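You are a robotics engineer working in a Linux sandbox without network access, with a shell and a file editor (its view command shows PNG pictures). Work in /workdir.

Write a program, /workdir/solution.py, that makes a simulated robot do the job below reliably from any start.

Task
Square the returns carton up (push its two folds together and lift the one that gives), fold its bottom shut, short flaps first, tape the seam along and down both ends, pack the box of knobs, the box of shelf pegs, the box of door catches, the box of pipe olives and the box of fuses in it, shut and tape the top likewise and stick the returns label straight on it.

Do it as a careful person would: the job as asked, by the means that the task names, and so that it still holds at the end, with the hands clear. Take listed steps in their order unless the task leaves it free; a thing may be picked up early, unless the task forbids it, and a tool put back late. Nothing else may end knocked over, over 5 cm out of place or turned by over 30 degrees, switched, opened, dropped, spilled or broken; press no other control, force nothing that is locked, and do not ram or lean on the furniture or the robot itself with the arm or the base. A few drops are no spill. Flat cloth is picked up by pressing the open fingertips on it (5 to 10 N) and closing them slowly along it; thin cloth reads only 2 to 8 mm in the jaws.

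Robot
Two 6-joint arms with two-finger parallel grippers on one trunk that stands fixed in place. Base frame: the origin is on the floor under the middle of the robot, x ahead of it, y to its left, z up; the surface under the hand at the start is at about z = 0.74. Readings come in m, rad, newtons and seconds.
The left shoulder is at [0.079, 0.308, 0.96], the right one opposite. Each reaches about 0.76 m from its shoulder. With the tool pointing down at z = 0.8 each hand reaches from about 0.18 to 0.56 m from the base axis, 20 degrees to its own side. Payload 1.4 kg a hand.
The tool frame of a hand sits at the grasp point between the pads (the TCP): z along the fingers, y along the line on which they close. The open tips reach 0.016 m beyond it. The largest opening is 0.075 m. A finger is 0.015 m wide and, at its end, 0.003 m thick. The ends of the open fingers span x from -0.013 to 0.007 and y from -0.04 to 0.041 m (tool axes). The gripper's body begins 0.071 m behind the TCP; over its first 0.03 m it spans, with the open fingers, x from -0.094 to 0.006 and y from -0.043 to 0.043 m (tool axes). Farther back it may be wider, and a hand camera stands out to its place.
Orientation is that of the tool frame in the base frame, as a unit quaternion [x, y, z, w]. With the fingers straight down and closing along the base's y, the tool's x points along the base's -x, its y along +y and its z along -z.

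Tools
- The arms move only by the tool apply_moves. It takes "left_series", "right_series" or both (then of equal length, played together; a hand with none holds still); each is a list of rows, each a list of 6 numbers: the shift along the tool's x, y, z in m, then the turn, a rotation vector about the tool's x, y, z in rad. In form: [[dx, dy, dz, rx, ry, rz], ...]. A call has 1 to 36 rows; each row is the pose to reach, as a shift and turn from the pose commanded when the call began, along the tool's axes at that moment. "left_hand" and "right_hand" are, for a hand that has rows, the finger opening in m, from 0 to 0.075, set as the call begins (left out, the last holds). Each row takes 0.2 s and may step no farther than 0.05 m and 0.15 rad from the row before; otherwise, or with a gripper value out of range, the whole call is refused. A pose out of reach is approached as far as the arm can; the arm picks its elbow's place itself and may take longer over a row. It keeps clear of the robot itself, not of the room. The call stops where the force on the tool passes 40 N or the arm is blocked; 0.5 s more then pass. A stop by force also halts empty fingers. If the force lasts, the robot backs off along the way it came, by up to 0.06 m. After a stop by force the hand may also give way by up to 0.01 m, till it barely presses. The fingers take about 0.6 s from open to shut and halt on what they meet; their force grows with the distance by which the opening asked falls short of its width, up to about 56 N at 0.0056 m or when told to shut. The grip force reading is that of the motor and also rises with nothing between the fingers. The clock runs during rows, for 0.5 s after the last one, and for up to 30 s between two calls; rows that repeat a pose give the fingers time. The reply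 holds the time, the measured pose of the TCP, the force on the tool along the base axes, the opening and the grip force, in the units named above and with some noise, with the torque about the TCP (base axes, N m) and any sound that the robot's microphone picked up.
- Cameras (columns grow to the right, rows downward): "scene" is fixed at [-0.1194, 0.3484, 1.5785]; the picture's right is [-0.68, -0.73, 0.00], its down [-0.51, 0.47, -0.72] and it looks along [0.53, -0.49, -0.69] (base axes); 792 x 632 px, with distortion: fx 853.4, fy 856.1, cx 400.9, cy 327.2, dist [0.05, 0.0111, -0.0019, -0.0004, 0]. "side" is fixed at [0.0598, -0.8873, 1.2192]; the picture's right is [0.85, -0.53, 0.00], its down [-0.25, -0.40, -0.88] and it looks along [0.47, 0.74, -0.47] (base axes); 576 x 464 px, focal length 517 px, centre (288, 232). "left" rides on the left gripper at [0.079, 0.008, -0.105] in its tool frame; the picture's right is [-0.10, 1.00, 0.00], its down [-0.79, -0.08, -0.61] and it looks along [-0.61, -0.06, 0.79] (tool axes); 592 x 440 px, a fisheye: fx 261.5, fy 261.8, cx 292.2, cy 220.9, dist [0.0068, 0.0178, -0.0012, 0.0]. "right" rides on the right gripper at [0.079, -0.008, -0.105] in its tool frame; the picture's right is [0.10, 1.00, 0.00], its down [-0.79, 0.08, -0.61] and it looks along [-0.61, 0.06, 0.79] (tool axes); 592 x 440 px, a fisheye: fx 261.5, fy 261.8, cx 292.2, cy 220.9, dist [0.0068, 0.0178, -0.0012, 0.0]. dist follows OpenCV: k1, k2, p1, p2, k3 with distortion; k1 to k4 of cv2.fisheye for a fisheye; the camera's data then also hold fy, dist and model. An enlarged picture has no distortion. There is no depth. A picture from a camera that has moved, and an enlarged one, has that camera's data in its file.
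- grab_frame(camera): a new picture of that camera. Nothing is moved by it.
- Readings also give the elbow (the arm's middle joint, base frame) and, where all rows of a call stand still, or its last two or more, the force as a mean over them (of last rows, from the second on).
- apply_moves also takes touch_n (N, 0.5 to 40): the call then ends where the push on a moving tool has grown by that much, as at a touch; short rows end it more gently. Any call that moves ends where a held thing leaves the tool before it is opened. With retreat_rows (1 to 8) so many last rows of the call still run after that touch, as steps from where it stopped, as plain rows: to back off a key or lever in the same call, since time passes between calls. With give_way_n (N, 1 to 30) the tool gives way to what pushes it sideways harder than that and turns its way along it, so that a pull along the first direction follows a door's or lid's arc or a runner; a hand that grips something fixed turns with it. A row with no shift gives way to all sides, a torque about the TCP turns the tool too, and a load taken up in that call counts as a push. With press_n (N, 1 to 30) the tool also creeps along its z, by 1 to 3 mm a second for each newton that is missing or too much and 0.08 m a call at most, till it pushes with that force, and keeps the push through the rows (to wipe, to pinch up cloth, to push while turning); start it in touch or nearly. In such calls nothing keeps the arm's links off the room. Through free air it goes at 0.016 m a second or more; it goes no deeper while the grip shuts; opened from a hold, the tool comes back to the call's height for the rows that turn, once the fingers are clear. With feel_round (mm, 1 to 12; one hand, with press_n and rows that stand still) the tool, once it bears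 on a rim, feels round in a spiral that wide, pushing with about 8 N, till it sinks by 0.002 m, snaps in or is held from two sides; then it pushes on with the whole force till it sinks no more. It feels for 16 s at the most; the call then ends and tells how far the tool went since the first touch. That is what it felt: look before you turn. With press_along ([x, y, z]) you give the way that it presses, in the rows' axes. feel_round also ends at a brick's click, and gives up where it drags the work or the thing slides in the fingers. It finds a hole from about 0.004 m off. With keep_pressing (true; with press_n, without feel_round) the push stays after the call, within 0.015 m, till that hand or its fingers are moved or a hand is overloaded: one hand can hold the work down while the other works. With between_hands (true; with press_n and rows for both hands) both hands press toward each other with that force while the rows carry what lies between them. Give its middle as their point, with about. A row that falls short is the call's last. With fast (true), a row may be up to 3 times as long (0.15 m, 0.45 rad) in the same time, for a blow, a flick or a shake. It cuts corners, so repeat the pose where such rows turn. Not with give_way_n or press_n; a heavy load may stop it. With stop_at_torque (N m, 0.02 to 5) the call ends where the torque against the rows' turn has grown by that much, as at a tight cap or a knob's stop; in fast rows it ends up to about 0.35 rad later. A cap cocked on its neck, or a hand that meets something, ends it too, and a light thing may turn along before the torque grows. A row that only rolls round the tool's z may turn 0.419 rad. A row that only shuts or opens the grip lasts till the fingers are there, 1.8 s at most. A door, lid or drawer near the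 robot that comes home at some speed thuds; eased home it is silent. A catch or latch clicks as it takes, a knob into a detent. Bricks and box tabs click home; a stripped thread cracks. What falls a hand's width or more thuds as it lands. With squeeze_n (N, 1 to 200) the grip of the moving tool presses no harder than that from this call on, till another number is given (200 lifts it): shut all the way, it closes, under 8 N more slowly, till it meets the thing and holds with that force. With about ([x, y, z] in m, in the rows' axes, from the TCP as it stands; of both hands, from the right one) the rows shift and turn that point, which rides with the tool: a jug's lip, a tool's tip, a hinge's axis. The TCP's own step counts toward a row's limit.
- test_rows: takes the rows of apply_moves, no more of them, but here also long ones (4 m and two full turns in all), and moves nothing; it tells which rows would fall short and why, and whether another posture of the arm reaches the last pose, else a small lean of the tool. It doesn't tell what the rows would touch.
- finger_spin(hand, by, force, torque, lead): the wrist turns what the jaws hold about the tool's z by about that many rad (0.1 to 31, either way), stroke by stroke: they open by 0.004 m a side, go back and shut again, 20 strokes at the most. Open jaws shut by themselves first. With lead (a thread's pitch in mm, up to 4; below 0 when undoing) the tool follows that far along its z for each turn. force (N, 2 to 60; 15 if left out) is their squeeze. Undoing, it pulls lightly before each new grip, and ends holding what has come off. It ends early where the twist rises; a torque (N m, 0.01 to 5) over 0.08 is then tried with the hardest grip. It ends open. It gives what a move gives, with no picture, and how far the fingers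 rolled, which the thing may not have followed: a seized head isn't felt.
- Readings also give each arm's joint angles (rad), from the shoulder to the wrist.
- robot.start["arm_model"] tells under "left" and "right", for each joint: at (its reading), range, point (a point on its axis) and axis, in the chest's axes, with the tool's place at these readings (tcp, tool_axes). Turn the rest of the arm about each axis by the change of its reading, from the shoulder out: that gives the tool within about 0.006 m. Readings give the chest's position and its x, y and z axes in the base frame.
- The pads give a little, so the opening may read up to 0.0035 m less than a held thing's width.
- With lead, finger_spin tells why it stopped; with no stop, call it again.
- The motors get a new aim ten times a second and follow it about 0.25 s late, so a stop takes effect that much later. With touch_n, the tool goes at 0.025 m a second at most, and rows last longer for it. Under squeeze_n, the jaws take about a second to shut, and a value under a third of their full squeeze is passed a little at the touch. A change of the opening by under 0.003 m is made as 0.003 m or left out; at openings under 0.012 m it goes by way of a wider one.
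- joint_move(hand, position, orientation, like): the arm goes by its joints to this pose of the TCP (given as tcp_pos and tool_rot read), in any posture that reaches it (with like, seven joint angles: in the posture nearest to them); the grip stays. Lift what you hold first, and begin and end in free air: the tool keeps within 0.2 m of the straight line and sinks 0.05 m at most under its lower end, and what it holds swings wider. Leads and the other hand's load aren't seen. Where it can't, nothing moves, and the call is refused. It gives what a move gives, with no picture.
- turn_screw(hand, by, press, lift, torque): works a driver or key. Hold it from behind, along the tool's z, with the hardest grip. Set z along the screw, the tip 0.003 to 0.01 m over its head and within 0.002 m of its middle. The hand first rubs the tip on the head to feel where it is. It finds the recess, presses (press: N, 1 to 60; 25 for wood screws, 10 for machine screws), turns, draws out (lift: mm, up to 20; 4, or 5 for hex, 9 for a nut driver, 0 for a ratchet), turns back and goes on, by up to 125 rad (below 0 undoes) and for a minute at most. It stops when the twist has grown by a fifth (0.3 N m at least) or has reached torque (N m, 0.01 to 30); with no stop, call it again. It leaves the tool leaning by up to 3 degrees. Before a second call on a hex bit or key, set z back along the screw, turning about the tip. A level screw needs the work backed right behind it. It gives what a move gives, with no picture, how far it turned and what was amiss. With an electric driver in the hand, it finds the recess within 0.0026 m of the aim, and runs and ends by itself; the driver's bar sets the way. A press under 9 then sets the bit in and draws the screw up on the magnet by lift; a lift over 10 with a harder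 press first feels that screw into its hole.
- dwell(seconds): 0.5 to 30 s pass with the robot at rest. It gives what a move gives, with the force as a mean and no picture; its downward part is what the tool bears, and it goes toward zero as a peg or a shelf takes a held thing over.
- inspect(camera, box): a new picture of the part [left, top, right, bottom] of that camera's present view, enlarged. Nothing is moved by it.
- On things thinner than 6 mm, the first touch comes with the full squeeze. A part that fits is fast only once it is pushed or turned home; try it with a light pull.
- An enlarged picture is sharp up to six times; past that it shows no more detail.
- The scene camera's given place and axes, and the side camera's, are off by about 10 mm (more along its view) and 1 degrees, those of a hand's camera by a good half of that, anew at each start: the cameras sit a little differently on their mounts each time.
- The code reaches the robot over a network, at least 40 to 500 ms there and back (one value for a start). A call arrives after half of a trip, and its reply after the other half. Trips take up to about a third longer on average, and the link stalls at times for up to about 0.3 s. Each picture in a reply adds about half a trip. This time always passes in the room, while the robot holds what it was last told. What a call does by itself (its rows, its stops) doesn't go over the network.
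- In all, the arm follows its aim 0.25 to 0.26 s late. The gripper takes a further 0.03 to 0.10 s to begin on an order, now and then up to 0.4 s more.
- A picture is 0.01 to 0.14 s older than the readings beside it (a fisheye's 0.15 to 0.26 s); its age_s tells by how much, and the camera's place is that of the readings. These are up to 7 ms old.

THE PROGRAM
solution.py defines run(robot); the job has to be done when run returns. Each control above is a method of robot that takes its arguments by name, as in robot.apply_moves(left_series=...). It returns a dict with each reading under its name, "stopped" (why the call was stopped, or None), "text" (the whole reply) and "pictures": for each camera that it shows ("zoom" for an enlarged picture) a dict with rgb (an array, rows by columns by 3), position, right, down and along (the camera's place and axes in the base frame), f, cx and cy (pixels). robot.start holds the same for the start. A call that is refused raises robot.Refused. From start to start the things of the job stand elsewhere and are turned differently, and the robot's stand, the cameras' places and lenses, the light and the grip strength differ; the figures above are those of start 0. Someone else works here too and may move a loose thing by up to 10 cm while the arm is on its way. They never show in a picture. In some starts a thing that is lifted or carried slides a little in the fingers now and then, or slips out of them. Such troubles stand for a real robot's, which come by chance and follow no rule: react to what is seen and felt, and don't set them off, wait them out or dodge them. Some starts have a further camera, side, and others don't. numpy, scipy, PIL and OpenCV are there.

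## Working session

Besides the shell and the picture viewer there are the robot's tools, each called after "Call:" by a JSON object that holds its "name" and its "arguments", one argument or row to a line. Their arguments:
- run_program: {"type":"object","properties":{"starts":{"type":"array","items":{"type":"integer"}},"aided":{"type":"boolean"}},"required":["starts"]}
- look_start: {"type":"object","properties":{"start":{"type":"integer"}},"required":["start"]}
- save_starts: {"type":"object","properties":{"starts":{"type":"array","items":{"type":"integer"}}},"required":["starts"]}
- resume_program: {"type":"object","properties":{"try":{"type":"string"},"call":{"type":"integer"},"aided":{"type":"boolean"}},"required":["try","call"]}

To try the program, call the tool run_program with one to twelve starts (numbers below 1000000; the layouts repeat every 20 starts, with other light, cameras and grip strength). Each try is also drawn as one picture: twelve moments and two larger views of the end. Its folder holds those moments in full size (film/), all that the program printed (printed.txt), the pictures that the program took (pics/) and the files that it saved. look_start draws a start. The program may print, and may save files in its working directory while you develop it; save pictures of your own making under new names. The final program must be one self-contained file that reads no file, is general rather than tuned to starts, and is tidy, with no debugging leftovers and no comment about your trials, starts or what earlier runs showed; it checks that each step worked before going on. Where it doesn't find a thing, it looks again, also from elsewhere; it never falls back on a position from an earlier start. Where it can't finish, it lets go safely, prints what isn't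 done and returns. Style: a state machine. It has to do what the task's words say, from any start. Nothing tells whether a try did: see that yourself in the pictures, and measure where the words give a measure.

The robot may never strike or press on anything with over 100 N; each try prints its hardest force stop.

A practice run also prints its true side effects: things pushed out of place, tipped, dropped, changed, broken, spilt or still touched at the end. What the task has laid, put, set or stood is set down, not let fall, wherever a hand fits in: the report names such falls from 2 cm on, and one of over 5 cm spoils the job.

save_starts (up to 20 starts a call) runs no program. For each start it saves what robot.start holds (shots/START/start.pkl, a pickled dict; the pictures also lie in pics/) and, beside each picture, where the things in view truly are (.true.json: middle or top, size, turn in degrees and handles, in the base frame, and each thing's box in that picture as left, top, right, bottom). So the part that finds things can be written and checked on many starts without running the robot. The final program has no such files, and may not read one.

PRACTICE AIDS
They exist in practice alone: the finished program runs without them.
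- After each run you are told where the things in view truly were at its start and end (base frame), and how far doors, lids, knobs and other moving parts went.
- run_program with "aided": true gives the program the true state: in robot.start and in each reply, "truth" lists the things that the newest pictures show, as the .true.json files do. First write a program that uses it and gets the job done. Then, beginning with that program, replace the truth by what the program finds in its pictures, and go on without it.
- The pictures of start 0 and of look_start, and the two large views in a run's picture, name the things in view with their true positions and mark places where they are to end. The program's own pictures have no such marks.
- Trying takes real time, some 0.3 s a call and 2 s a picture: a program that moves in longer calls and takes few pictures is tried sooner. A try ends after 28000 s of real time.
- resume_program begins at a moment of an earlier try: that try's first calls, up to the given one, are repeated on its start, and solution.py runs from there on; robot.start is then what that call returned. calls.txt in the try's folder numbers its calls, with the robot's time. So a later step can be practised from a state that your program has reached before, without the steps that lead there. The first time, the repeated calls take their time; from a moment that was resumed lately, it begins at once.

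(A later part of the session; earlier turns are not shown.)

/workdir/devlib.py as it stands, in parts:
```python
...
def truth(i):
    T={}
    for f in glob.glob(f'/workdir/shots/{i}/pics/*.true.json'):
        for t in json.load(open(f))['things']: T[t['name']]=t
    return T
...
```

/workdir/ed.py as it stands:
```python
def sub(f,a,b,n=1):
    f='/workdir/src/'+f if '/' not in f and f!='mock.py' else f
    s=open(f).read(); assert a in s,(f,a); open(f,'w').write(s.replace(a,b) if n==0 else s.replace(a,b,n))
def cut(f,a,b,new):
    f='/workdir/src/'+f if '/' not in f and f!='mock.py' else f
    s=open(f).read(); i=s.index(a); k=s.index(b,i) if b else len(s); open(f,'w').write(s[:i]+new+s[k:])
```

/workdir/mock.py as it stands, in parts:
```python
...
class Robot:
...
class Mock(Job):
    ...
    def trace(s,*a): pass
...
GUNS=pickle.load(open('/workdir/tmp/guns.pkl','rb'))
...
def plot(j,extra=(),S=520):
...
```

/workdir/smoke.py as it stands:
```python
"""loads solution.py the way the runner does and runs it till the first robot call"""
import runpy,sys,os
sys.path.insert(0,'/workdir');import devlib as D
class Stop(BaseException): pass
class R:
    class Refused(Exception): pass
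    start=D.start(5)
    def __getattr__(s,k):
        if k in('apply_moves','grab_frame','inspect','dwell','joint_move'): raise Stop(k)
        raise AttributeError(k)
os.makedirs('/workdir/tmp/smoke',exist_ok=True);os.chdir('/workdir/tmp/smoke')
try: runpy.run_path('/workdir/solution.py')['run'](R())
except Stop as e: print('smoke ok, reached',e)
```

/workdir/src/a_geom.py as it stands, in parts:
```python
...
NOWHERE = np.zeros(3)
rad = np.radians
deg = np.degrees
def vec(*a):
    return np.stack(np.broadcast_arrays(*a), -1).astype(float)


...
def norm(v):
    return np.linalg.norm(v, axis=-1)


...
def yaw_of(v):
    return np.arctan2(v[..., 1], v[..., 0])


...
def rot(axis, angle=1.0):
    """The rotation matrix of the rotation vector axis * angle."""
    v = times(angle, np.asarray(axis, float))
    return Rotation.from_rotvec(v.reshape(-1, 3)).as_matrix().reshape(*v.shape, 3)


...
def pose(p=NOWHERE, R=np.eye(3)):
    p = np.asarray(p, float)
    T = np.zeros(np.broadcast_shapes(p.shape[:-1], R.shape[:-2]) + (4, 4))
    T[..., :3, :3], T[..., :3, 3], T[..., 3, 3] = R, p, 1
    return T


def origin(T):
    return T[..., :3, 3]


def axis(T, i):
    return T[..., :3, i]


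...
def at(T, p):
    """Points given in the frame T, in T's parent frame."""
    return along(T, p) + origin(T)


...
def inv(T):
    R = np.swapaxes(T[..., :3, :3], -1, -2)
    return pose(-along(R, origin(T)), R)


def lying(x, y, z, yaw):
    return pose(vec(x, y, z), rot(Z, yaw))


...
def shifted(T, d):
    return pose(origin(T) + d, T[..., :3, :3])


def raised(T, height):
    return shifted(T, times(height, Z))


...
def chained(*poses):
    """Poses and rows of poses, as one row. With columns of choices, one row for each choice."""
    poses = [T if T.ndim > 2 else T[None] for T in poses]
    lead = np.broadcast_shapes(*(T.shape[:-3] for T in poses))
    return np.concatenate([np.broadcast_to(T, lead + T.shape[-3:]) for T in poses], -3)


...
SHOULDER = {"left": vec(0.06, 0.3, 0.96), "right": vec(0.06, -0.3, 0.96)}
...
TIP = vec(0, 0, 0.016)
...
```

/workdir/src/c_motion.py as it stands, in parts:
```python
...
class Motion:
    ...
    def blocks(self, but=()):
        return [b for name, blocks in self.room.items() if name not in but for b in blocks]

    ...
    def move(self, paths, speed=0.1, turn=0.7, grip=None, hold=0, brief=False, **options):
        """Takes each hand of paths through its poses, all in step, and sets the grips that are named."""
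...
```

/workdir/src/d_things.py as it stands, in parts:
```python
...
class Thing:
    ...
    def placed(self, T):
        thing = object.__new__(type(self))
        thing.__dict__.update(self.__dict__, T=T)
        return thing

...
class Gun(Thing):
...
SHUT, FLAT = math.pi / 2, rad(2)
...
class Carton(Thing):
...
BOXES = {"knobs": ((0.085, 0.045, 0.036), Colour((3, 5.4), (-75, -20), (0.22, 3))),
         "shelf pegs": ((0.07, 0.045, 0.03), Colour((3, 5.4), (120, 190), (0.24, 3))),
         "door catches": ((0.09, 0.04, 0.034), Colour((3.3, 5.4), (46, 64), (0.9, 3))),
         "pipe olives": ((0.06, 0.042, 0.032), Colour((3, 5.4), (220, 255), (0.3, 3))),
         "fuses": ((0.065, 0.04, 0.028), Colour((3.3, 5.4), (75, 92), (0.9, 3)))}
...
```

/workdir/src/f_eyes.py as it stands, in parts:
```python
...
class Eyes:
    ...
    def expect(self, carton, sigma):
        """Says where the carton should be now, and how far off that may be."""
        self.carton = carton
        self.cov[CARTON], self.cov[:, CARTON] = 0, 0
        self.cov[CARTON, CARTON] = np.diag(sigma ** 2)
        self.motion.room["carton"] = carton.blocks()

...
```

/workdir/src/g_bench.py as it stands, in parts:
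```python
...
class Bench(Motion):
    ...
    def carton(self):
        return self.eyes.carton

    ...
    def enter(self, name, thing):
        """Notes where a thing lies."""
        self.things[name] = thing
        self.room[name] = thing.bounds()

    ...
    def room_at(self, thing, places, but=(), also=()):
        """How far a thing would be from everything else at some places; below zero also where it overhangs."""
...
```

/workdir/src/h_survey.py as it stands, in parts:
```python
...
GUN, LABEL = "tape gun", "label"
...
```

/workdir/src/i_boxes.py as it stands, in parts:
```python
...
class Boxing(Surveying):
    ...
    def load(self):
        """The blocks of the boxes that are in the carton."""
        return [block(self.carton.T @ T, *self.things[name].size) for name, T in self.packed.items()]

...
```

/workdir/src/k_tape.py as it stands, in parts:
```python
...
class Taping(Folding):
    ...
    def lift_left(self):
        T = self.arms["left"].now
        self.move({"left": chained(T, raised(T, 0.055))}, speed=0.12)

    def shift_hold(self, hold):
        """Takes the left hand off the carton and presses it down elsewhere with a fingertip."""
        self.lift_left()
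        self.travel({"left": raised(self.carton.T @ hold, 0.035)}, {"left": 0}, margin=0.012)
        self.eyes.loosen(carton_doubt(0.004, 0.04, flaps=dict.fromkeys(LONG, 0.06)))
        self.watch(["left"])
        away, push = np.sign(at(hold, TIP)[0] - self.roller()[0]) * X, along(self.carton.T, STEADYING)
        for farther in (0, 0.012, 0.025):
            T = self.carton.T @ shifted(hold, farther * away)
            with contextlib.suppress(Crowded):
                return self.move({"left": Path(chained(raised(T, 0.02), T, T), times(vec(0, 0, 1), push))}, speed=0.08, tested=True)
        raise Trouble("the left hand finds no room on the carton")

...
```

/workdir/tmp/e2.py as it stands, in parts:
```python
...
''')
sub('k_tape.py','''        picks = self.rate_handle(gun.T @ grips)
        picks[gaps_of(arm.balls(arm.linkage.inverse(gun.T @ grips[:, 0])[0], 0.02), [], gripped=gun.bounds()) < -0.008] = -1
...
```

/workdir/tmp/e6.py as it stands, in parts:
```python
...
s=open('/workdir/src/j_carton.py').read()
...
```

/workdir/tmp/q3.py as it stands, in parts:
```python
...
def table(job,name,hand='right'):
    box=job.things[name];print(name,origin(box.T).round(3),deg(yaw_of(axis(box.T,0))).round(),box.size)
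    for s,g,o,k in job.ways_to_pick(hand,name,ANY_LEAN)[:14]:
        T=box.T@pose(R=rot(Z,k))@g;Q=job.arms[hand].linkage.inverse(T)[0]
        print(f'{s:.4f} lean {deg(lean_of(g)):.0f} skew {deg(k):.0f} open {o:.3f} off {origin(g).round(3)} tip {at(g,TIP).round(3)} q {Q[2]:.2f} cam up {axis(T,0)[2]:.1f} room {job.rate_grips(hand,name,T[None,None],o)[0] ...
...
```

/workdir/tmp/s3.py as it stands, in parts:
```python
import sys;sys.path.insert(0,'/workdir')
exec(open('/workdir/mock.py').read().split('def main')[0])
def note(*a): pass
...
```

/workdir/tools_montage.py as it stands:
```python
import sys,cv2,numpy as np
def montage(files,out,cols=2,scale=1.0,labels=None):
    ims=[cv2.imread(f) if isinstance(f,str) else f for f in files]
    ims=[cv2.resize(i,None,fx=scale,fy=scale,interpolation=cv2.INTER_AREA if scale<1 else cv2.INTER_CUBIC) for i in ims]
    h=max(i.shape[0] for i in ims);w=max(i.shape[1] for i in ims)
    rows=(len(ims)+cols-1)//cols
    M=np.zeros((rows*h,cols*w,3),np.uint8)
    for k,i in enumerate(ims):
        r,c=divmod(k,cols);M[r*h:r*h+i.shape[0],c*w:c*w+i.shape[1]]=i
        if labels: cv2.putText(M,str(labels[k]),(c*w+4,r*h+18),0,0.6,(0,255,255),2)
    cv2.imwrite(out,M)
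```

```bash
cd /workdir && sed -n '/    def send/,$p' src/c_motion.py; cat mock.py | head -90
```

```text
    def send(self, postures, grip=None, tested=False, **options):
        """Plays rows of postures, with more of them between those that lie too far apart."""
        postures = {hand: np.vstack([self.arms[hand].sent, Q]) for hand, Q in postures.items()}
        while True:
            poses = {hand: AS_READ[hand].forward(Q) for hand, Q in postures.items()}
            steps = [np.maximum(*np.divide(gap(T[:-1], T[1:]), [[ROW_SHIFT], [ROW_TURN]])) for T in poses.values()]
            long = np.flatnonzero(np.max(steps, 0) > 1)
            if not len(long):
                break
            postures = {hand: np.insert(Q, long + 1, (Q[long] + Q[long + 1]) / 2, 0) for hand, Q in postures.items()}
        call = {hand + "_hand": float(np.clip(width, 0, OPEN)) for hand, width in (grip or {}).items()}
        first = 0
        while first < len(steps[0]):
            rows = {hand: inv(T[first]) @ T[first + 1:first + 1 + ROWS] for hand, T in poses.items()}
            wide = np.max([gap(S, pose())[1] for S in rows.values()], 0) > 2.6
            n = int(np.argmax(wide)) if wide.any() else len(wide)
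            series = {hand + "_series": np.hstack([origin(S), rotvec(S[:, :3, :3])])[:n].round(6).tolist() for hand, S in rows.items()}
            if tested and any("fall short" in key for key in self.robot.test_rows(**series)):
                note("!!! crowded", self.robot.test_rows(**series)["text"][:200])  # DEV
                for arm in map(self.arms.get, postures):
                    arm.meant, arm.wrench = arm.joints, np.zeros(6)
                raise Crowded("the arms are in each other's way")
            reply = self.read(self.robot.apply_moves(**series, **call, **options))
            first, call = first + n, {}
            for hand, Q in postures.items():
                self.arms[hand].sent = Q[first]
            self.trace(postures, first == len(steps[0]))  # DEV
            self.check(reply, postures)

    def check(self, reply, hands):
        """Raises Trouble if a call was cut short, with the commanded poses known again."""
        short = [key for key in reply if key.startswith(("left hand", "right hand"))]
        if not reply["stopped"] and not short:
            return
        for hand in sorted(HANDS, key=lambda hand: hand in hands):
            self.anchor(self.arms[hand])
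        why = reply["stopped"] or short[0]
        if "robot's body" in reply["text"]:
            self.room["robot"] = [(T, half + 0.01) for T, half in self.room["robot"]]
        raise (Slipped if "left the tool" in why else Blocked if "blocked" in why else Trouble)(why.split(";")[0])

    def anchor(self, arm):
        """Commands an arm to stay where it is, with what it holds."""
        arm.rest()
        Q, loaded = arm.bearing(arm.goal, arm.wrench)
        arm.sent = arm.readings + loaded - Q
        T = AS_READ[arm.hand].forward(arm.sent)
        try:
            self.read(self.robot.joint_move(hand=arm.hand, position=origin(T).tolist(), like=arm.angles,
                                            orientation=Rotation.from_matrix(T[:3, :3]).as_quat().tolist()))
        except self.robot.Refused:
            arm.rest()

    def grip(self, widths, hold=2, **options):
        self.move({}, grip=widths, hold=hold, **options)

    def off_course(self, hand):
        arm = self.arms[hand]
        return origin(arm.now) - origin(arm.goal)

    def settle(self, *hands, within=0.002):
        """Takes up what the joints' friction has left of the way to the poses that are meant.
        A hand that is farther off has met something, and is left as it is. An arm that reaches far out sways,
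        and is given time to come to rest."""
        for most in (0.014, 0.022, 0.022):
            swaying, postures = {hand: [self.arms[hand].sent] * 2 for hand in hands if self.arms[hand].meant[2] < SWAYING}, {}
            if swaying:
                self.send(swaying)
            for arm in map(self.arms.get, hands):
                distance, angle = gap(arm.now, arm.goal)
                if within < max(distance, 0.1 * angle) < most:
                    left = np.clip(arm.linkage.step(arm.meant, nudge_between(arm.now, arm.goal)), -0.06, 0.06)
                    trend = np.where(np.abs(left) > 0.002, np.sign(left), arm.trend)
                    arm.trim = arm.trim + np.where(trend * arm.trend > 0, left, 0)
                    arm.trend = trend
                    postures[arm.hand] = arm.commands(arm.goal[None], arm.wrench[None]).repeat(2, 0)
            if not postures:
                return
            self.send(postures)
            hands, within = list(postures), 1.4 * within

    def way(self, hand, T, width, other, margin, wary=0.0):
        """Postures along a free way to a pose, with the other arm in the posture given, if any; or None.
        A wary way keeps so much farther from that arm."""
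        arm, solid = self.arms[hand], self.blocks()
        partner = (vec(0, 0, -9)[None], vec(0.0)) if other is None else self.arms[OTHER[hand]].balls(other)
        goal = np.clip(arm.linkage.inverse(T)[0], JOINT_LOW, JOINT_HIGH)
        if gaps_of(arm.balls(goal, width), [], other=partner) < 0.002:
            return None

        def gaps(Q):
            """Besides the gaps: the wrist stays ahead of the shoulder, and the elbow bent."""
            out = dot(arm.linkage.chain(Q)[0][..., 4, :] - SHOULDER[hand], heading(Q[..., 0]))
            balls = arm.balls(Q, width)
            bent = np.minimum(out - 0.03, 0.1 * (Q[..., 2] - STRETCHED))
            return np.stack([np.minimum(gaps_of(balls, solid), bent), off_balls(*balls, *partner) - wary], -1)

        return route(arm.meant, goal, gaps, margin)

    def ways(self, goals, widths, margin, wary=0.0):
        """A free way for each hand, if they go one after the other; or None."""
        orders = [list(goals), list(goals)[::-1]][:len(goals)]
        for order, margin in [(order, m) for m in (margin, margin / 2, margin / 5) for order in orders]:
            ways, other = {}, self.arms[OTHER[order[0]]].joints
            for hand in order:
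                ways[hand] = self.way(hand, goals[hand], widths[hand], other, margin, wary)
                if ways[hand] is None:
                    break
                other = ways[hand][-1]
            else:
                return ways
        for hand in goals: note("  no way", hand, origin(self.arms[hand].now).round(2), origin(goals[hand]).round(2), "other", origin(self.arms[OTHER[hand]].now).round(2), [(n, round(float(gaps_of(self.arms[hand].balls(Q, widths[hand]), b)), 3)) for Q in (self.arms[hand].meant, self.arms[hand].linkage.inverse(goals[hand])[0]) for n, b in self.room.items() if gaps_of(self.arms[hand].balls(Q, widths[hand]), b) < 0.01], [round(float(gaps_of(self.arms[hand].balls(Q, widths[hand]), [], other=self.arms[OTHER[hand]].balls())), 3) for Q in (self.arms[hand].meant, self.arms[hand].linkage.inverse(goals[hand])[0])])  # DEV
        return None

    def travel(self, goals, grip=None, margin=0.025):
        """Goes to poses through free air, round whatever is in the way."""
        grip = grip or {}
        widths = {hand: max(self.arms[hand].width, grip.get(hand, 0)) for hand in goals}
        for wary in (0, 0.015, 0.03, 0.05):
            ways = self.ways(goals, widths, margin, wary)
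            if ways is None and len(goals) == 2 and goals is not PARKED:
                self.travel(PARKED)
                ways = self.ways(goals, widths, margin, wary)
            if ways is None:
                break
            with contextlib.suppress(Crowded):
                return self.follow(ways, widths, grip, margin + 2 * wary)
        raise Trouble("an arm finds no free way")

    def follow(self, ways, widths, grip, margin):
        """Takes the arms along free ways: both at once where they keep a margin between them, else in turn."""
        turns = [{hand: Q} for hand, Q in ways.items()]
        if len(ways) == 2:
            count = max(map(len, ways.values()))
            both = {hand: ndimage.zoom(Q, (count / len(Q), 1), order=1, mode="nearest") for hand, Q in ways.items()}
            left, right = (self.arms[hand].balls(both[hand], widths[hand]) for hand in HANDS)
            if off_balls(*left, *right).min() > margin:
                turns = [both]
        for postures in turns:
            for hand in postures:
                self.arms[hand].trim = np.zeros(6)
            self.move({hand: self.arms[hand].linkage.forward(Q) for hand, Q in postures.items()}, 0.23, 0.68,
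                      {hand: grip[hand] for hand in postures if hand in grip}, hold=1, tested=True)

    def calls(self):  # DEV
        return getattr(self.robot, "_n", 1) - 1 + getattr(self, "base", 0)  # DEV

    def trace(self, hands, last):  # DEV
        reply = self.reply  # DEV
        s = f"[{self.calls()}] t={reply['time_s']:.1f}"  # DEV
        for h in sorted(hands):  # DEV
            arm = self.arms[h]  # DEV
            e = (origin(arm.now) - origin(arm.goal)) * 1000 * last  # DEV
            a = deg(gap(arm.now, arm.goal)[1]) * last  # DEV
            s += f" {h[0]} p={(origin(arm.now) * 1000).round().astype(int).tolist()} e={e.round().astype(int).tolist()} a={a:.0f}{' q=%.2f/%.2f' % (arm.readings[2], arm.sent[2]) if arm.readings[2] < 0.85 else ''} F={np.round(reply[h + '_force']).astype(int).tolist()} w={arm.width * 1000:.0f}{'/%.0f' % reply[h + '_gripper_force'] if reply[h + '_gripper_force'] > 3 and arm.width > 0.0009 else ''}".replace(", ", ",")  # DEV
        s += "".join(f" | {k}: {v}" for k, v in reply.items() if v and not k.startswith(("left_", "right_", "chest", "text", "time_s", "pictures", "truth", "arm_model", "stops so", "stopped in")) and "joints allow" not in k)  # DEV
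        note("   ", s[:300])  # DEV
"""Planning dry run with fake vision: python3 mock.py START... (uses src/)"""
import sys,os,glob,time,traceback
sys.path.insert(0,'/workdir')
import devlib as D
exec(''.join(open(f).read() for f in sorted(glob.glob('/workdir/src/*.py'))))
LEFT=[.33,.23,.31,.33,.28,.32,.27,.39,.29,.37,.32,.42,.22,.37,.28,.32,.32,.40,.33,.32]
class Refused(Exception): pass
class Robot:
    Refused=Refused
    def __init__(s,i): s.start=D.start(i);s._n=1;s.t=0;s.pics=0
    def test_rows(s,**k): return {}
    def dwell(s,seconds): s.t+=seconds
    def apply_moves(s,**k):
        n=max(len(k.get(h+'_series',[])) for h in HANDS);assert 0<n<=36;s._n+=1;s.t+=0.2*n+0.8
        for h in HANDS:
            if h+'_hand' in k:
                w=k[h+'_hand'];assert 0<=w<=0.075;s.job.arms[h].width=w if w>0 else s.job.between
        return {'stopped':None,'time_s':s.t}
class Mock(Job):
    between=0.0004
    def read(s,r):
        s.reply=r
        for a in s.arms.values():
            a.readings=(a.meant+a.linkage.give*a.sent)/(1+a.linkage.give)
            spare=np.minimum(a.meant-JOINT_LOW,JOINT_HIGH-a.meant).min()
            if spare<0.0: note('!!! limit',a.hand,a.meant.round(2))
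        s.heard+=['snap','rip']
        return r
    def move(s,paths,*a,**k):
        for h,p in paths.items():
            P=p.poses if isinstance(p,Path) else np.reshape(p,(-1,4,4));m=s.arms[h].linkage.inverse(P)[1].min()
            if m<0.0: note('!!! REACH',h,round(m,2),traceback.extract_stack()[-2].name,traceback.extract_stack()[-2].lineno)
        return Job.move(s,paths,*a,**k)
    def trace(s,*a): pass
    def show(s,*a): pass
    def checkpoint(s):
        note(f'=== {s.state.name} t={s.robot.t:.0f} calls {s.robot._n} pics {s.robot.pics} cpu {time.time()-s.t0:.0f}');return s.state.name in STOP
    def survey(s):
        T=D.truth(s.i);c=T['returns carton'];R=rot(Z,rad(c['yaw']))@rot(X,SHUT)
        s.eyes.expect(Carton(pose(vec(*c['centre'][:2],0.7436)+R@heading(FLAT)*0.085,R),FLAT),np.zeros(15))
        g=GUNS[s.i];front=g['table'][0][0];left=LEFT[s.i]
        s.table=(front,0.9),(left-1.18,left)
        s.room['card']=g['card'] or [block(lying(front+0.45,-0.38,TABLE,0)@pose(R=rot(Y,rad(12)))@pose((0.1,0,0.16)),0.2,0.46,0.36)]
        for n in BOXES:
            t=T['box of '+n];s.enter(n,Box(n).placed(lying(*t['centre'],rad(t['yaw']))))
        t=T['returns label'];s.enter(LABEL,Label().placed(lying(*t['centre'],rad(t['yaw']+90))))
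        s.enter(GUN,Gun().placed(g['gun']));s.robot.t+=45;s.robot.pics+=18
        rng=np.random.default_rng(s.i+int(os.environ.get('SEED',0))*100)
        for h in HANDS:
            C=arm_covariance(h)
            if 'SEED' in os.environ: E=pickle.load(open('/workdir/tmp/errors.pkl','rb'));s.eyes.errors[SPAN[h]]=rng.multivariate_normal(E.mean(0),1.7*np.cov(E.T));note('errors',h,(s.eyes.errors[SPAN[h]][[0,8,9,10]]*(1000,57,57,57)).round(1))
            else: s.eyes.errors[SPAN[h]]+=C[0]/C[0,0]*float(os.environ.get('SHIFT',0))
        s.eyes.correct_arms()
    def watch(s,hands=HANDS,sure=None): s.robot.pics+=3
    def confirm(s,n,h): s.robot.pics+=3;return True
    def grasp(s,hand,name,grip,*a,**k):
        s.between=np.abs(axis(grip,1))@(2*s.things[name].bounds()[0][1]);Job.grasp(s,hand,name,grip,*a,**k);s.between=0.0004
    def pinch(s,h): s.between=0.003;Job.pinch(s,h);s.between=0.0004
    def check_packed(s,n): s.look_inside.__func__ and s.face('right',corners(s.things[n].placed(s.carton.T@s.packed[n]).blocks())[1::2],Z,0.97);s.robot.pics+=1
    def hanging(s): pass
    def give_up(s): print("gave up")
    def gauge_gun(s): s.robot.pics+=3
    def check_tape(s):
        for h,p,n in(('right',vec(0,0,LID),Z),('right',vec(END,0,0.03),X),('left',vec(-END,0,0.03),-X)): s.face(h,at(s.carton.T,p)[None],along(s.carton.T,n),0.7)
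        return True
    def check_label(s,side): pass
    def gauge_label(s):
        s.face("right", at(s.label_place(s.label_plan[1]), vec((-0.03, 0.01, 0.05), 0, 0.06)), Z, 0.92);s.arms['left'].let_go()
        e=origin(s.arms['right'].goal@HAND_CAMERA)-origin(s.label_place(s.label_plan[1]));note('  label eye',norm(e).round(2),unit(e)[2].round(2));return pose()
    def back_off(s):
        tb=traceback.extract_tb(sys.exc_info()[2]);print(' > '.join(f.name for f in tb[1:]));pickle.dump(plain(s),open('fail.pkl','wb'))
        s.tries[s.state]=99
GUNS=pickle.load(open('/workdir/tmp/guns.pkl','rb'))
TRIES=4
def main():
    global STOP
    STOP=os.environ.get('STOP','').split()
    for i in map(int,sys.argv[1:]):
        os.makedirs(f'/workdir/tmp/mock/{i}',exist_ok=True);os.chdir(f'/workdir/tmp/mock/{i}');os.system('rm -f trace.txt')
        r=Robot(i);j=Mock(r);r.job=j;j.i=i;j.t0=time.time();print(i,end=' ')
        try: j.run()
        except Exception: print(traceback.format_exc()[-600:])
        import resource;print('   mem',resource.getrusage(0).ru_maxrss//1000) if i%10==9 else 0;sys.stdout.flush()

def plot(j,extra=(),S=520):
    im=np.full((int(.75*S),int(1.0*S),3),255,np.uint8)
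    def px(P): return np.stack([(0.45-P[...,1])*S,(0.85-P[...,0])*S],-1).round().astype(np.int32)
    def poly(b,c,fill=False):
        h=cv2.convexHull(px(corners([b])))
        cv2.fillConvexPoly(im,h,c) if fill else cv2.polylines(im,[h],True,c,1,cv2.LINE_AA)
```

```bash
cd /workdir && ./py - <<'E'
from ed import *
sub('k_tape.py','''        T = self.arms["left"].now
        self.move({"left": chained(T, raised(T, 0.055))}, speed=0.12)
''','''        """Lifts the left hand off the carton and draws it back a little, away from the other arm."""
        T = self.arms["left"].now
        self.move({"left": chained(T, raised(T, 0.02), shifted(T, 0.055 * Z - (0.04, 0.04, 0) * axis(T, 2)))}, speed=0.12)
''')
sub('k_tape.py','''        for farther in (0, 0.012, 0.025):
            T = self.carton.T @ shifted(hold, farther * away)
''','''        outward = (0.066 - at(hold, TIP)[1]) * Y
        for aside in (NOWHERE, 0.012 * away, outward, outward - 0.014 * away, 0.025 * away):
            T = self.carton.T @ shifted(hold, aside)
''')
E
cat > tmp/l1.py <<'E'
from rv import *
import devlib as D
G=pickle.load(open('/workdir/tmp/guns.pkl','rb'))
for i in range(20):
    T=D.truth(i);c=T['returns carton'];F=lying(*c['centre'],rad(c['yaw']+90))
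    rel=lambda p:(100*at(inv(F),np.array(p))[:2]).round().astype(int).tolist()
    g=G[i]
    print(i,np.round(c['centre'][:2],2),round(c['yaw']),'edge %.2f'%g['table'][0][0],'|',*[rel(T['box of '+n]['centre']) for n in BOXES],'| L',rel(T['returns label']['centre']),round(T['returns label']['yaw']-c['yaw']),'| G',rel(origin(g['gun'])),round(deg(yaw_of(axis(g['gun'],0)))-c['yaw']-90))
E
./py tmp/l1.py
```

```text
0 [ 0.43 -0.24] -83 edge 0.27 | [0, 19] [-4, 34] [12, 31] [11, 19] [3, 49] | L [26, 27] -14 | G [17, -48] -4
1 [ 0.48 -0.34] -82 edge 0.36 | [9, 20] [1, 35] [7, 47] [14, 31] [24, 22] | L [25, 36] 6 | G [23, -41] 9
2 [ 0.49 -0.19] -71 edge 0.28 | [-6, 20] [5, 25] [4, 35] [-4, 29] [21, 12] | L [21, 26] 7 | G [9, -43] -1
3 [ 0.41 -0.2 ] -70 edge 0.26 | [2, 23] [14, 24] [12, 35] [13, 16] [23, 9] | L [27, 22] 17 | G [6, -51] -6
4 [ 0.37 -0.28] -73 edge 0.23 | [8, 21] [35, 36] [6, 44] [12, 29] [23, 10] | L [25, 27] -17 | G [17, -52] -21
5 [ 0.42 -0.2 ] -90 edge 0.23 | [-16, 27] [-4, 27] [-4, 38] [21, 18] [13, 19] | L [11, 30] 0 | G [17, -44] 10
6 [ 0.46 -0.22] -65 edge 0.31 | [10, 21] [15, 33] [2, 24] [30, -3] [20, 6] | L [26, 23] -14 | G [11, -49] 4
7 [ 0.41 -0.21] -64 edge 0.28 | [4, 23] [16, 18] [23, 27] [14, 38] [27, 6] | L [34, 18] -6 | G [9, -52] -10
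8 [ 0.53 -0.15] -89 edge 0.28 | [-19, 1] [-18, 16] [-15, 28] [-7, 18] [-5, 31] | L [9, 24] -34 | G [14, -51] -13
9 [ 0.44 -0.17] -94 edge 0.28 | [0, 19] [-10, 32] [-8, 41] [25, 16] [16, 23] | L [10, 40] -1 | G [31, -33] 25
10 [ 0.42 -0.2 ] -90 edge 0.23 | [-14, 34] [-2, 27] [-3, 40] [2, 19] [18, 15] | L [11, 30] 0 | G [18, -45] 11
11 [ 0.41 -0.09] -71 edge 0.18 | [-9, 28] [9, 27] [10, 39] [24, 11] [1, 20] | L [20, 25] -24 | G [-5, -48] -19
12 [ 0.48 -0.29] -94 edge 0.32 | [2, 18] [-12, 36] [3, 29] [-8, 27] [22, 14] | L [15, 33] 26 | G [28, -45] 23
13 [ 0.36 -0.17] -79 edge 0.23 | [20, 19] [2, 22] [14, 42] [12, 21] [29, 18] | L [24, 34] -33 | G [20, -56] -20
14 [ 0.52 -0.24] -90 edge 0.32 | [-13, 18] [-5, 28] [-12, 40] [2, 39] [20, 13] | L [10, 30] 0 | G [17, -45] 11
15 [ 0.38 -0.23] -85 edge 0.23 | [-2, 22] [-3, 31] [4, 46] [10, 28] [11, 19] | L [20, 35] -3 | G [17, -45] 5
16 [ 0.52 -0.22] -103 edge 0.23 | [-14, 21] [-30, 34] [-21, 34] [-23, 17] [3, 20] | L [-1, 34] 27 | G [17, -43] 17
17 [ 0.45 -0.21] -112 edge 0.23 | [-16, 16] [-24, 41] [-19, 31] [0, 24] [12, 30] | L [-6, 36] 46 | G [31, -34] 34
18 [ 0.52 -0.2 ] -90 edge 0.33 | [-10, 42] [1, 34] [-13, 25] [-3, 18] [14, 16] | L [10, 30] 0 | G [17, -44] 11
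19 [ 0.52 -0.2 ] -108 edge 0.28 | [-4, 19] [-29, 35] [-23, 13] [9, 20] [-16, 31] | L [-1, 34] 42 | G [28, -28] 55
```

```bash
cd /workdir && cat allmock.sh final.py py; sed -n '90,200p' mock.py; sed -n '/class Label/,/^class /p' src/d_things.py | head -50; sed -n '/def room_at/,/^    def /p;/def enter/,/^    def /p' src/[fg]_*.py
```

```text
#!/bin/bash
cd /workdir; export OMP_NUM_THREADS=1 OPENBLAS_NUM_THREADS=1
(python3 mock.py $(seq 0 9) > tmp/s_a.txt 2>&1 & python3 mock.py $(seq 10 19) > tmp/s_b.txt 2>&1; wait); cat tmp/s_a.txt tmp/s_b.txt | grep -v "^Not done" | cut -c1-200
"""builds the stripped solution.py and lints it"""
import glob,re,ast,builtins,collections,sys
text=''.join(open(f).read() for f in sorted(glob.glob('/workdir/src/[a-y]_*.py')))
text=''.join(l for l in text.splitlines(True) if '# DEV' not in l)
text=re.sub(r'\n{4,}','\n\n\n',text); text=re.sub(r'\n{3}(?=    )','\n\n',text).rstrip('\n')+'\n'
out=sys.argv[1] if len(sys.argv)>1 else '/workdir/solution.py'
open(out,'w').write(text)
tree=ast.parse(text)
loads=collections.Counter(n.id for n in ast.walk(tree) if isinstance(n,ast.Name) and isinstance(n.ctx,ast.Load))
attrs=collections.Counter(n.attr for n in ast.walk(tree) if isinstance(n,ast.Attribute) and isinstance(n.ctx,ast.Load))
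top=set()
for n in tree.body:
    if isinstance(n,(ast.FunctionDef,ast.ClassDef)): top.add(n.name)
    elif isinstance(n,(ast.Import,ast.ImportFrom)): top|={(a.asname or a.name) for a in n.names}
    else: top|={m.id for m in ast.walk(n) if isinstance(m,ast.Name) and isinstance(m.ctx,ast.Store)}
print('unused top',[t for t in top if not loads[t] and t!='run'])
bound=top|set(dir(builtins))
for c in [n for n in tree.body if isinstance(n,ast.ClassDef)]:
    for f in c.body:
        if isinstance(f,ast.FunctionDef) and not f.name.startswith('__') and not attrs[f.name]: print('unused method',c.name,f.name)
for f in [m for n in tree.body for m in ([n] if isinstance(n,ast.FunctionDef) else n.body if isinstance(n,ast.ClassDef) else []) if isinstance(m,ast.FunctionDef)]:
    st={m.id for m in ast.walk(f) if isinstance(m,ast.Name) and isinstance(m.ctx,ast.Store)}|{a.arg for a in ast.walk(f) if isinstance(a,ast.arg)}|{m.name for m in ast.walk(f) if isinstance(m,(ast.FunctionDef,ast.ExceptHandler)) and m is not f and m.name}
    ld={m.id for m in ast.walk(f) if isinstance(m,ast.Name) and isinstance(m.ctx,ast.Load)}
    if ld-st-bound: print('UNDEFINED in',f.name,ld-st-bound)
    if st-ld-{'self','_'}: print('unused in',f.name,f.lineno,st-ld-{'self','_'})
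stores={n.attr for n in ast.walk(tree) if isinstance(n,ast.Attribute) and isinstance(n.ctx,ast.Store)}
print('attrs never read',[a for a in stores if not attrs[a]])
defs=stores|{f.name for f in ast.walk(tree) if isinstance(f,ast.FunctionDef)}|{m.id for c in tree.body if isinstance(c,ast.ClassDef) for n in c.body if isinstance(n,ast.Assign) for m in ast.walk(n) if isinstance(m,ast.Name)}
print('self attrs never set',{n.attr for n in ast.walk(tree) if isinstance(n,ast.Attribute) and isinstance(n.value,ast.Name) and n.value.id=='self' and n.attr not in defs})
print(len(text.splitlines()),'lines; longest',max(map(len,text.splitlines())),'; words:',re.findall(r'(?i)\b(truth|trace|debug|note|no_side|getattr|open\()',text))
#!/bin/bash
PYTHONPATH=$PYTHONPATH:/workdir OMP_NUM_THREADS=1 python3 "$@"
        cv2.fillConvexPoly(im,h,c) if fill else cv2.polylines(im,[h],True,c,1,cv2.LINE_AA)
    (f,_),(r,l)=j.table;poly(block(pose(((f+.9)/2,(r+l)/2,0)),.9-f,l-r,1),(225,240,250),True)
    for h in HANDS: cv2.circle(im,tuple(px(SHOULDER[h]).tolist()),int(.48*S),(170,170,170),1)
    col={'knobs':(160,0,130),'shelf pegs':(0,150,0),'door catches':(0,120,255),'pipe olives':(220,80,0),'fuses':(0,200,220)}
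    for n,B in j.room.items():
        if n in FIXTURES: continue
        for b in B: poly(b,col.get(n,(80,80,80)),n in col)
    for b,c in extra: poly(b,c)
    cv2.putText(im,str(j.i),(5,20),0,.7,(0,0,0),2);return im
if __name__=='__main__': main()
class Label(Thing):
    """The label on its feeder. Its x runs from the end that stands out to the end that sticks."""

    def __init__(self):
        super().__init__(pose((0, 0, TABLE + 0.075)), (0.114, 0.076, 0.0004), WHITE)

    def bounds(self):
        return [self.blocks()[0], block(self.T @ pose((0.026, 0, -0.038)), 0.106, 0.12, 0.074)]


LABEL_BITE = vec(-0.04, 0, 0)


class HeldLabel(Label):
    def enter(self, name, thing):
        """Notes where a thing lies."""
        self.things[name] = thing
        self.room[name] = thing.bounds()

    def screens(self, *but):
    def room_at(self, thing, places, but=(), also=()):
        """How far a thing would be from everything else at some places; below zero also where it overhangs."""
        P = at(places[:, None], spread(thing.placed(pose()).bounds()))
        foot, (low, high) = P[:, -25:, :2], np.transpose(self.table)
        room = np.minimum(foot - low, high - foot).min((1, 2)) - 0.005
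        on = room > 0
        room[on] = off_blocks(P[on], [*self.blocks((*FIXTURES, *but)), *also]).min(1)
        return room
```

```bash
cd /workdir && ./py - <<'E'
from ed import *
sub('/workdir/mock.py','''        rng=np.random.default_rng(s.i+int''','''        if s.mix: s.shuffle()
        rng=np.random.default_rng(s.i+int''')
sub('/workdir/mock.py','''    def watch(s,hands''','''    def shuffle(s):
        """another layout: things of other layouts, jittered"""
        rng=np.random.default_rng(s.mix*100+s.i);front=s.table[0][0];y0=D.truth(s.i)['returns carton']['centre'][1]
        for n in [*BOXES,LABEL]: del s.room[n]
        def jit(T,d,a): return shifted(T@pose(R=rot(Z,rad(a)*rng.uniform(-1,1))),vec(*rng.uniform(-d,d,2),0))
        def far(p): return min(norm((p-S)[:2]) for S in SHOULDER.values())
        T=s.carton.T;p=origin(T);R=rot(Z,rad(8)*rng.uniform(-1,1))
        s.eyes.expect(Carton(pose(p+vec(*rng.uniform(-.02,.02,2),0),R@T[:3,:3]),FLAT),np.zeros(15));s.room['carton']=s.carton.blocks()
        for _ in range(50):
            g=jit(GUNS[s.i]['gun'],0.03,10)
            if s.room_at(s.things[GUN],g[None],[GUN])[0]>0.015: s.enter(GUN,Gun().placed(g));break
        for n in [LABEL,*BOXES]:
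            for k in range(2000):
                j=rng.integers(20);T=D.truth(j);t=T['returns label' if n==LABEL else 'box of '+n]
                p=np.array(t['centre'])+0.6*vec(front-GUNS[j]['table'][0][0],y0-T['returns carton']['centre'][1],0)
                P=jit(lying(*p,rad(t['yaw']+90)),0.025,12 if n==LABEL else 180)
                if s.room_at(s.things[n],P[None],[n])[0]>0.022 and far(origin(P))<(0.67 if n==LABEL else 0.69): break
            else: print('no place',n)
            s.enter(n,s.things[n].placed(P))
        cv2.imwrite('start.png',plot(s))
    def watch(s,hands''')
sub('/workdir/mock.py','''        os.makedirs(f'/workdir/tmp/mock/{i}',exist_ok=True);os.chdir(f'/workdir/tmp/mock/{i}');os.system('rm -f trace.txt')
        r=Robot(i);j=Mock(r);r.job=j;j.i=i;''','''        os.makedirs(f'/workdir/tmp/mock/{i}',exist_ok=True);os.chdir(f'/workdir/tmp/mock/{i}');os.system('rm -f trace.txt fail.pkl')
        r=Robot(i%20);j=Mock(r);r.job=j;j.i=i%20;j.mix=i//20;''')
E
./py - <<'E'
from rv import *
import devlib as D
far=lambda p:min(norm((np.array(p)-S)[:2]) for S in SHOULDER.values())
print(sorted(round(far(D.truth(i)['returns label']['centre']),2) for i in range(20)))
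print(sorted(round(far(D.truth(i)['box of '+n]['centre']),2) for i in range(20) for n in BOXES)[-12:])
E
SEED=1 ./py mock.py 25 46 2>&1 | tail -8
```

```text
[np.float64(0.47), np.float64(0.48), np.float64(0.49), np.float64(0.51), np.float64(0.51), np.float64(0.51), np.float64(0.51), np.float64(0.53), np.float64(0.55), np.float64(0.57), np.float64(0.57), np.float64(0.57), np.float64(0.58), np.float64(0.6), np.float64(0.6), np.float64(0.61), np.float64(0.62), np.float64(0.64), np.float64(0.65), np.float64(0.66)]
[np.float64(0.62), np.float64(0.62), np.float64(0.64), np.float64(0.65), np.float64(0.66), np.float64(0.66), np.float64(0.67), np.float64(0.67), np.float64(0.67), np.float64(0.69), np.float64(0.7), np.float64(0.71)]
25 The carton is packed, taped and labelled.
46 The carton is packed, taped and labelled.
```

```bash
cd /workdir && SEED=1 STOP="TURN" ./py mock.py 10 2>&1 | tail -2; python3 final.py && ./py smoke.py; (SEED=1 nohup nice ./py mock.py $(seq 20 119) > tmp/mix1.txt 2>&1 &)
```

```text
10 unused top []
unused in likeness 781 {'part'}
unused in likeness 910 {'outer', 'part'}
unused in likeness 951 {'part'}
unused in downward 1501 {'Q'}
unused in face 1589 {'Q'}
unused in stand_back 1598 {'poses'}
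attrs never read []
self attrs never set {'__dict__'}
3386 lines; longest 156 ; words: ['Note']
smoke ok, reached grab_frame
```

Call:
{"name": "run_program", "arguments": {
  "starts": [442,448,451,454,455,456,457,458,459,446,450,453]
}}

```text
start 442: the program ran to its end; ended at 1064 s after 905 calls; force stops 0; side effects: none; picture: runs/089_start442/film.png
truly, at the start (base frame, m): returns carton middle [0.492, -0.187, 0.742], turned -71.0 degrees; box of knobs middle [0.366, -0.014, 0.758], turned 0.0 degrees; returns carton inside top [0.45, -0.201, 0.828], turned -71.0 degrees; box of shelf pegs middle [0.457, 0.068, 0.755], turned -19.0 degrees; box of door catches middle [0.416, 0.155, 0.757], turned 171.0 degrees; box of pipe olives middle [0.362, 0.07, 0.756], turned -69.0 degrees; box of fuses middle [0.649, -0.008, 0.754], turned 135.0 degrees; returns label middle [0.606, 0.123, 0.815], turned -64.0 degrees; returns carton left bottom flap middle [0.396, -0.182, 0.749], turned to 0.0 degrees (shut 90.0, open 0.0); returns carton front bottom flap middle [0.403, -0.217, 0.742], turned to 0.0 degrees (shut 90.0, open 0.0); returns carton left wall middle [0.481, -0.153, 0.749], turned to 2.0 degrees (shut 90.0, open 0.0); returns carton back bottom flap middle [0.457, -0.378, 0.752], turned to 0.0 degrees (shut 90.0, open 0.0); returns carton left top flap middle [0.566, -0.125, 0.749], turned to 0.0 degrees (shut 90.0, open 0.0); returns carton right bottom flap middle [0.472, -0.41, 0.745], turned to -0.0 degrees (shut 90.0, open 0.0); returns carton front top flap middle [0.581, -0.157, 0.742], turned to 0.0 degrees (shut 90.0, open 0.0); returns carton back wall middle [0.546, -0.348, 0.752], turned to 178.0 degrees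 (shut 90.0, open 0.0)
truly, at the end (base frame, m): returns carton middle [0.536, -0.1, 0.792], turned -49.0 degrees; box of knobs middle [0.509, -0.125, 0.765], turned -49.0 degrees; returns carton inside top [0.47, -0.157, 0.748], turned -49.0 degrees; box of shelf pegs middle [0.47, -0.16, 0.758], turned -49.0 degrees; box of door catches middle [0.43, -0.196, 0.764], turned 131.0 degrees; box of pipe olives middle [0.503, -0.131, 0.799], turned -49.0 degrees; box of fuses middle [0.434, -0.188, 0.795], turned -49.0 degrees; returns label middle [0.507, -0.128, 0.845], turned -141.0 degrees; returns carton back top flap middle [0.439, -0.188, 0.843], turned to 90.2 degrees (shut 90.0, open 0.0); returns carton front top flap middle [0.503, -0.129, 0.843], turned to 90.3 degrees (shut 90.0, open 0.0); returns carton left top flap middle [0.42, -0.098, 0.838], turned to 91.5 degrees (shut 90.0, open 0.0); returns carton right top flap middle [0.522, -0.218, 0.839], turned to 90.4 degrees (shut 90.0, open 0.0); returns carton back wall middle [0.406, -0.216, 0.792], turned to 91.0 degrees (shut 90.0, open 0.0); returns carton left wall middle [0.392, -0.066, 0.792], turned to 89.0 degrees (shut 90.0, open 0.0); returns carton right wall middle [0.551, -0.25, 0.792], turned to 89.0 degrees (shut 90.0, open 0.0); returns carton back bottom flap middle [0.439, -0.188, 0.742], turned to 90.0 degrees (shut 90.0, open 0.0)
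truly, parts that move: returns carton left bottom flap turns from 90 (shut) to 0 (open) degrees: 0 at the start, -0.3 to 147.2 on the way, 89.7 at the end; returns carton front bottom flap turns from 90 (shut) to 0 (open) degrees: 0 at the start, -2.9 to 90.3 on the way, 90 at the end; returns carton left wall turns from 90 (shut) to 0 (open) degrees: 2 at the start, 2 to 135 on the way, 89 at the end; returns carton back bottom flap turns from 90 (shut) to 0 (open) degrees: 0 at the start, -2.3 to 90.3 on the way, 90 at the end; returns carton left top flap turns from 90 (shut) to 0 (open) degrees: 0 at the start, 0 to 152 on the way, 91.5 at the end; returns carton right bottom flap turns from 90 (shut) to 0 (open) degrees: -0 at the start, -0.3 to 151.3 on the way, 89.7 at the end; returns carton front top flap turns from 90 (shut) to 0 (open) degrees: 0 at the start, -0.7 to 90.3 on the way, 90.3 at the end; returns carton back wall turns from 90 (shut) to 0 (open) degrees: 178 at the start, 45 to 178 on the way, 91 at the end
The carton is packed, taped and labelled.

start 448: the program ran to its end; ended at 1131 s after 896 calls; force stops 0; side effects: none; picture: runs/089_start448/film.png
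truly, at the start (base frame, m): returns carton middle [0.531, -0.146, 0.742], turned -89.0 degrees; box of knobs middle [0.345, -0.139, 0.758], turned -49.0 degrees; returns carton inside top [0.486, -0.146, 0.828], turned -89.0 degrees; box of shelf pegs middle [0.346, 0.013, 0.755], turned -14.0 degrees; box of door catches middle [0.372, 0.133, 0.757], turned 95.0 degrees; box of pipe olives middle [0.453, 0.036, 0.756], turned -56.0 degrees; box of fuses middle [0.475, 0.164, 0.754], turned 127.0 degrees; returns label middle [0.621, 0.092, 0.815], turned -123.0 degrees; returns carton front bottom flap middle [0.437, -0.147, 0.742], turned to 0.0 degrees (shut 90.0, open 0.0); returns carton left bottom flap middle [0.441, -0.112, 0.749], turned to 0.0 degrees (shut 90.0, open 0.0); returns carton back bottom flap middle [0.439, -0.317, 0.752], turned to 0.0 degrees (shut 90.0, open 0.0); returns carton left wall middle [0.531, -0.111, 0.749], turned to 2.0 degrees (shut 90.0, open 0.0); returns carton right bottom flap middle [0.443, -0.352, 0.745], turned to -0.0 degrees (shut 90.0, open 0.0); returns carton back wall middle [0.533, -0.316, 0.752], turned to 178.0 degrees (shut 90.0, open 0.0); returns carton left top flap middle [0.621, -0.11, 0.749], turned to 0.0 degrees (shut 90.0, open 0.0); returns carton front top flap middle [0.625, -0.145, 0.742], turned to 0.0 degrees (shut 90.0, open 0.0)
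truly, at the end (base frame, m): returns carton middle [0.538, -0.099, 0.792], turned -48.0 degrees; box of knobs middle [0.511, -0.122, 0.765], turned 133.0 degrees; returns carton inside top [0.474, -0.156, 0.748], turned -48.0 degrees; box of shelf pegs middle [0.476, -0.156, 0.758], turned 131.0 degrees; box of door catches middle [0.433, -0.196, 0.764], turned -49.0 degrees; box of pipe olives middle [0.508, -0.129, 0.799], turned 133.0 degrees; box of fuses middle [0.44, -0.188, 0.795], turned -47.0 degrees; returns label middle [0.439, -0.185, 0.845], turned -138.0 degrees; returns carton back top flap middle [0.443, -0.188, 0.843], turned to 90.2 degrees (shut 90.0, open 0.0); returns carton right top flap middle [0.527, -0.217, 0.839], turned to 90.0 degrees (shut 90.0, open 0.0); returns carton front top flap middle [0.506, -0.127, 0.843], turned to 90.2 degrees (shut 90.0, open 0.0); returns carton left top flap middle [0.422, -0.099, 0.839], turned to 90.0 degrees (shut 90.0, open 0.0); returns carton back wall middle [0.411, -0.217, 0.792], turned to 91.1 degrees (shut 90.0, open 0.0); returns carton right wall middle [0.556, -0.248, 0.792], turned to 88.9 degrees (shut 90.0, open 0.0); returns carton back bottom flap middle [0.443, -0.188, 0.742], turned to 90.0 degrees (shut 90.0, open 0.0); returns carton left wall middle [0.393, -0.067, 0.792], turned to 88.9 degrees (shut 90.0, open 0.0)
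truly, parts that move: returns carton front bottom flap turns from 90 (shut) to 0 (open) degrees: 0 at the start, -4.1 to 90.3 on the way, 90 at the end; returns carton left bottom flap turns from 90 (shut) to 0 (open) degrees: 0 at the start, -0.1 to 142.9 on the way, 89.7 at the end; returns carton back bottom flap turns from 90 (shut) to 0 (open) degrees: 0 at the start, -3.5 to 90.3 on the way, 90 at the end; returns carton left wall turns from 90 (shut) to 0 (open) degrees: 2 at the start, 2 to 135 on the way, 88.9 at the end; returns carton right bottom flap turns from 90 (shut) to 0 (open) degrees: -0 at the start, -0.5 to 144.9 on the way, 89.7 at the end; returns carton back wall turns from 90 (shut) to 0 (open) degrees: 178 at the start, 45 to 178 on the way, 91.1 at the end; returns carton left top flap turns from 90 (shut) to 0 (open) degrees: 0 at the start, 0 to 148.8 on the way, 90 at the end; returns carton front top flap turns from 90 (shut) to 0 (open) degrees: 0 at the start, -1.3 to 90.3 on the way, 90.2 at the end
The carton is packed, taped and labelled.

start 451: the program ran to its end; ended at 1134 s after 887 calls; force stops 0; side effects: none; picture: runs/089_start451/film.png
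truly, at the start (base frame, m): returns carton middle [0.412, -0.087, 0.742], turned -71.0 degrees; box of knobs middle [0.235, 0.152, 0.758], turned 3.0 degrees; returns carton inside top [0.37, -0.102, 0.828], turned -71.0 degrees; box of shelf pegs middle [0.405, 0.196, 0.755], turned 133.0 degrees; box of door catches middle [0.383, 0.318, 0.757], turned -26.0 degrees; box of pipe olives middle [0.606, 0.094, 0.756], turned -140.0 degrees; box of fuses middle [0.359, 0.104, 0.754], turned -20.0 degrees; returns label middle [0.521, 0.219, 0.815], turned -95.0 degrees; returns carton left bottom flap middle [0.316, -0.084, 0.749], turned to 0.0 degrees (shut 90.0, open 0.0); returns carton front bottom flap middle [0.324, -0.118, 0.742], turned to 0.0 degrees (shut 90.0, open 0.0); returns carton left wall middle [0.401, -0.054, 0.749], turned to 2.0 degrees (shut 90.0, open 0.0); returns carton back bottom flap middle [0.379, -0.279, 0.752], turned to 0.0 degrees (shut 90.0, open 0.0); label feeder middle [0.547, 0.217, 0.777], turned -95.0 degrees; returns carton back wall middle [0.468, -0.248, 0.752], turned to 178.0 degrees (shut 90.0, open 0.0); returns carton right bottom flap middle [0.394, -0.311, 0.745], turned to -0.0 degrees (shut 90.0, open 0.0); returns carton left top flap middle [0.486, -0.025, 0.749], turned to 0.0 degrees (shut 90.0, open 0.0)
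truly, at the end (base frame, m): returns carton middle [0.534, -0.104, 0.792], turned -53.0 degrees; box of knobs middle [0.505, -0.125, 0.765], turned -51.0 degrees; returns carton inside top [0.464, -0.156, 0.748], turned -53.0 degrees; box of shelf pegs middle [0.464, -0.157, 0.758], turned 125.0 degrees; box of door catches middle [0.419, -0.19, 0.764], turned -51.0 degrees; box of pipe olives middle [0.498, -0.132, 0.799], turned -51.0 degrees; box of fuses middle [0.427, -0.185, 0.795], turned -51.0 degrees; returns label middle [0.5, -0.131, 0.845], turned -143.0 degrees; returns carton back top flap middle [0.43, -0.184, 0.843], turned to 90.2 degrees (shut 90.0, open 0.0); returns carton right top flap middle [0.512, -0.22, 0.839], turned to 90.0 degrees (shut 90.0, open 0.0); returns carton front top flap middle [0.499, -0.13, 0.843], turned to 90.2 degrees (shut 90.0, open 0.0); returns carton left top flap middle [0.418, -0.094, 0.839], turned to 90.0 degrees (shut 90.0, open 0.0); returns carton back wall middle [0.396, -0.21, 0.792], turned to 90.7 degrees (shut 90.0, open 0.0); returns carton right wall middle [0.538, -0.255, 0.792], turned to 89.3 degrees (shut 90.0, open 0.0); returns carton back bottom flap middle [0.43, -0.184, 0.742], turned to 90.0 degrees (shut 90.0, open 0.0); returns carton left wall middle [0.391, -0.06, 0.792], turned to 89.3 degrees (shut 90.0, open 0.0)
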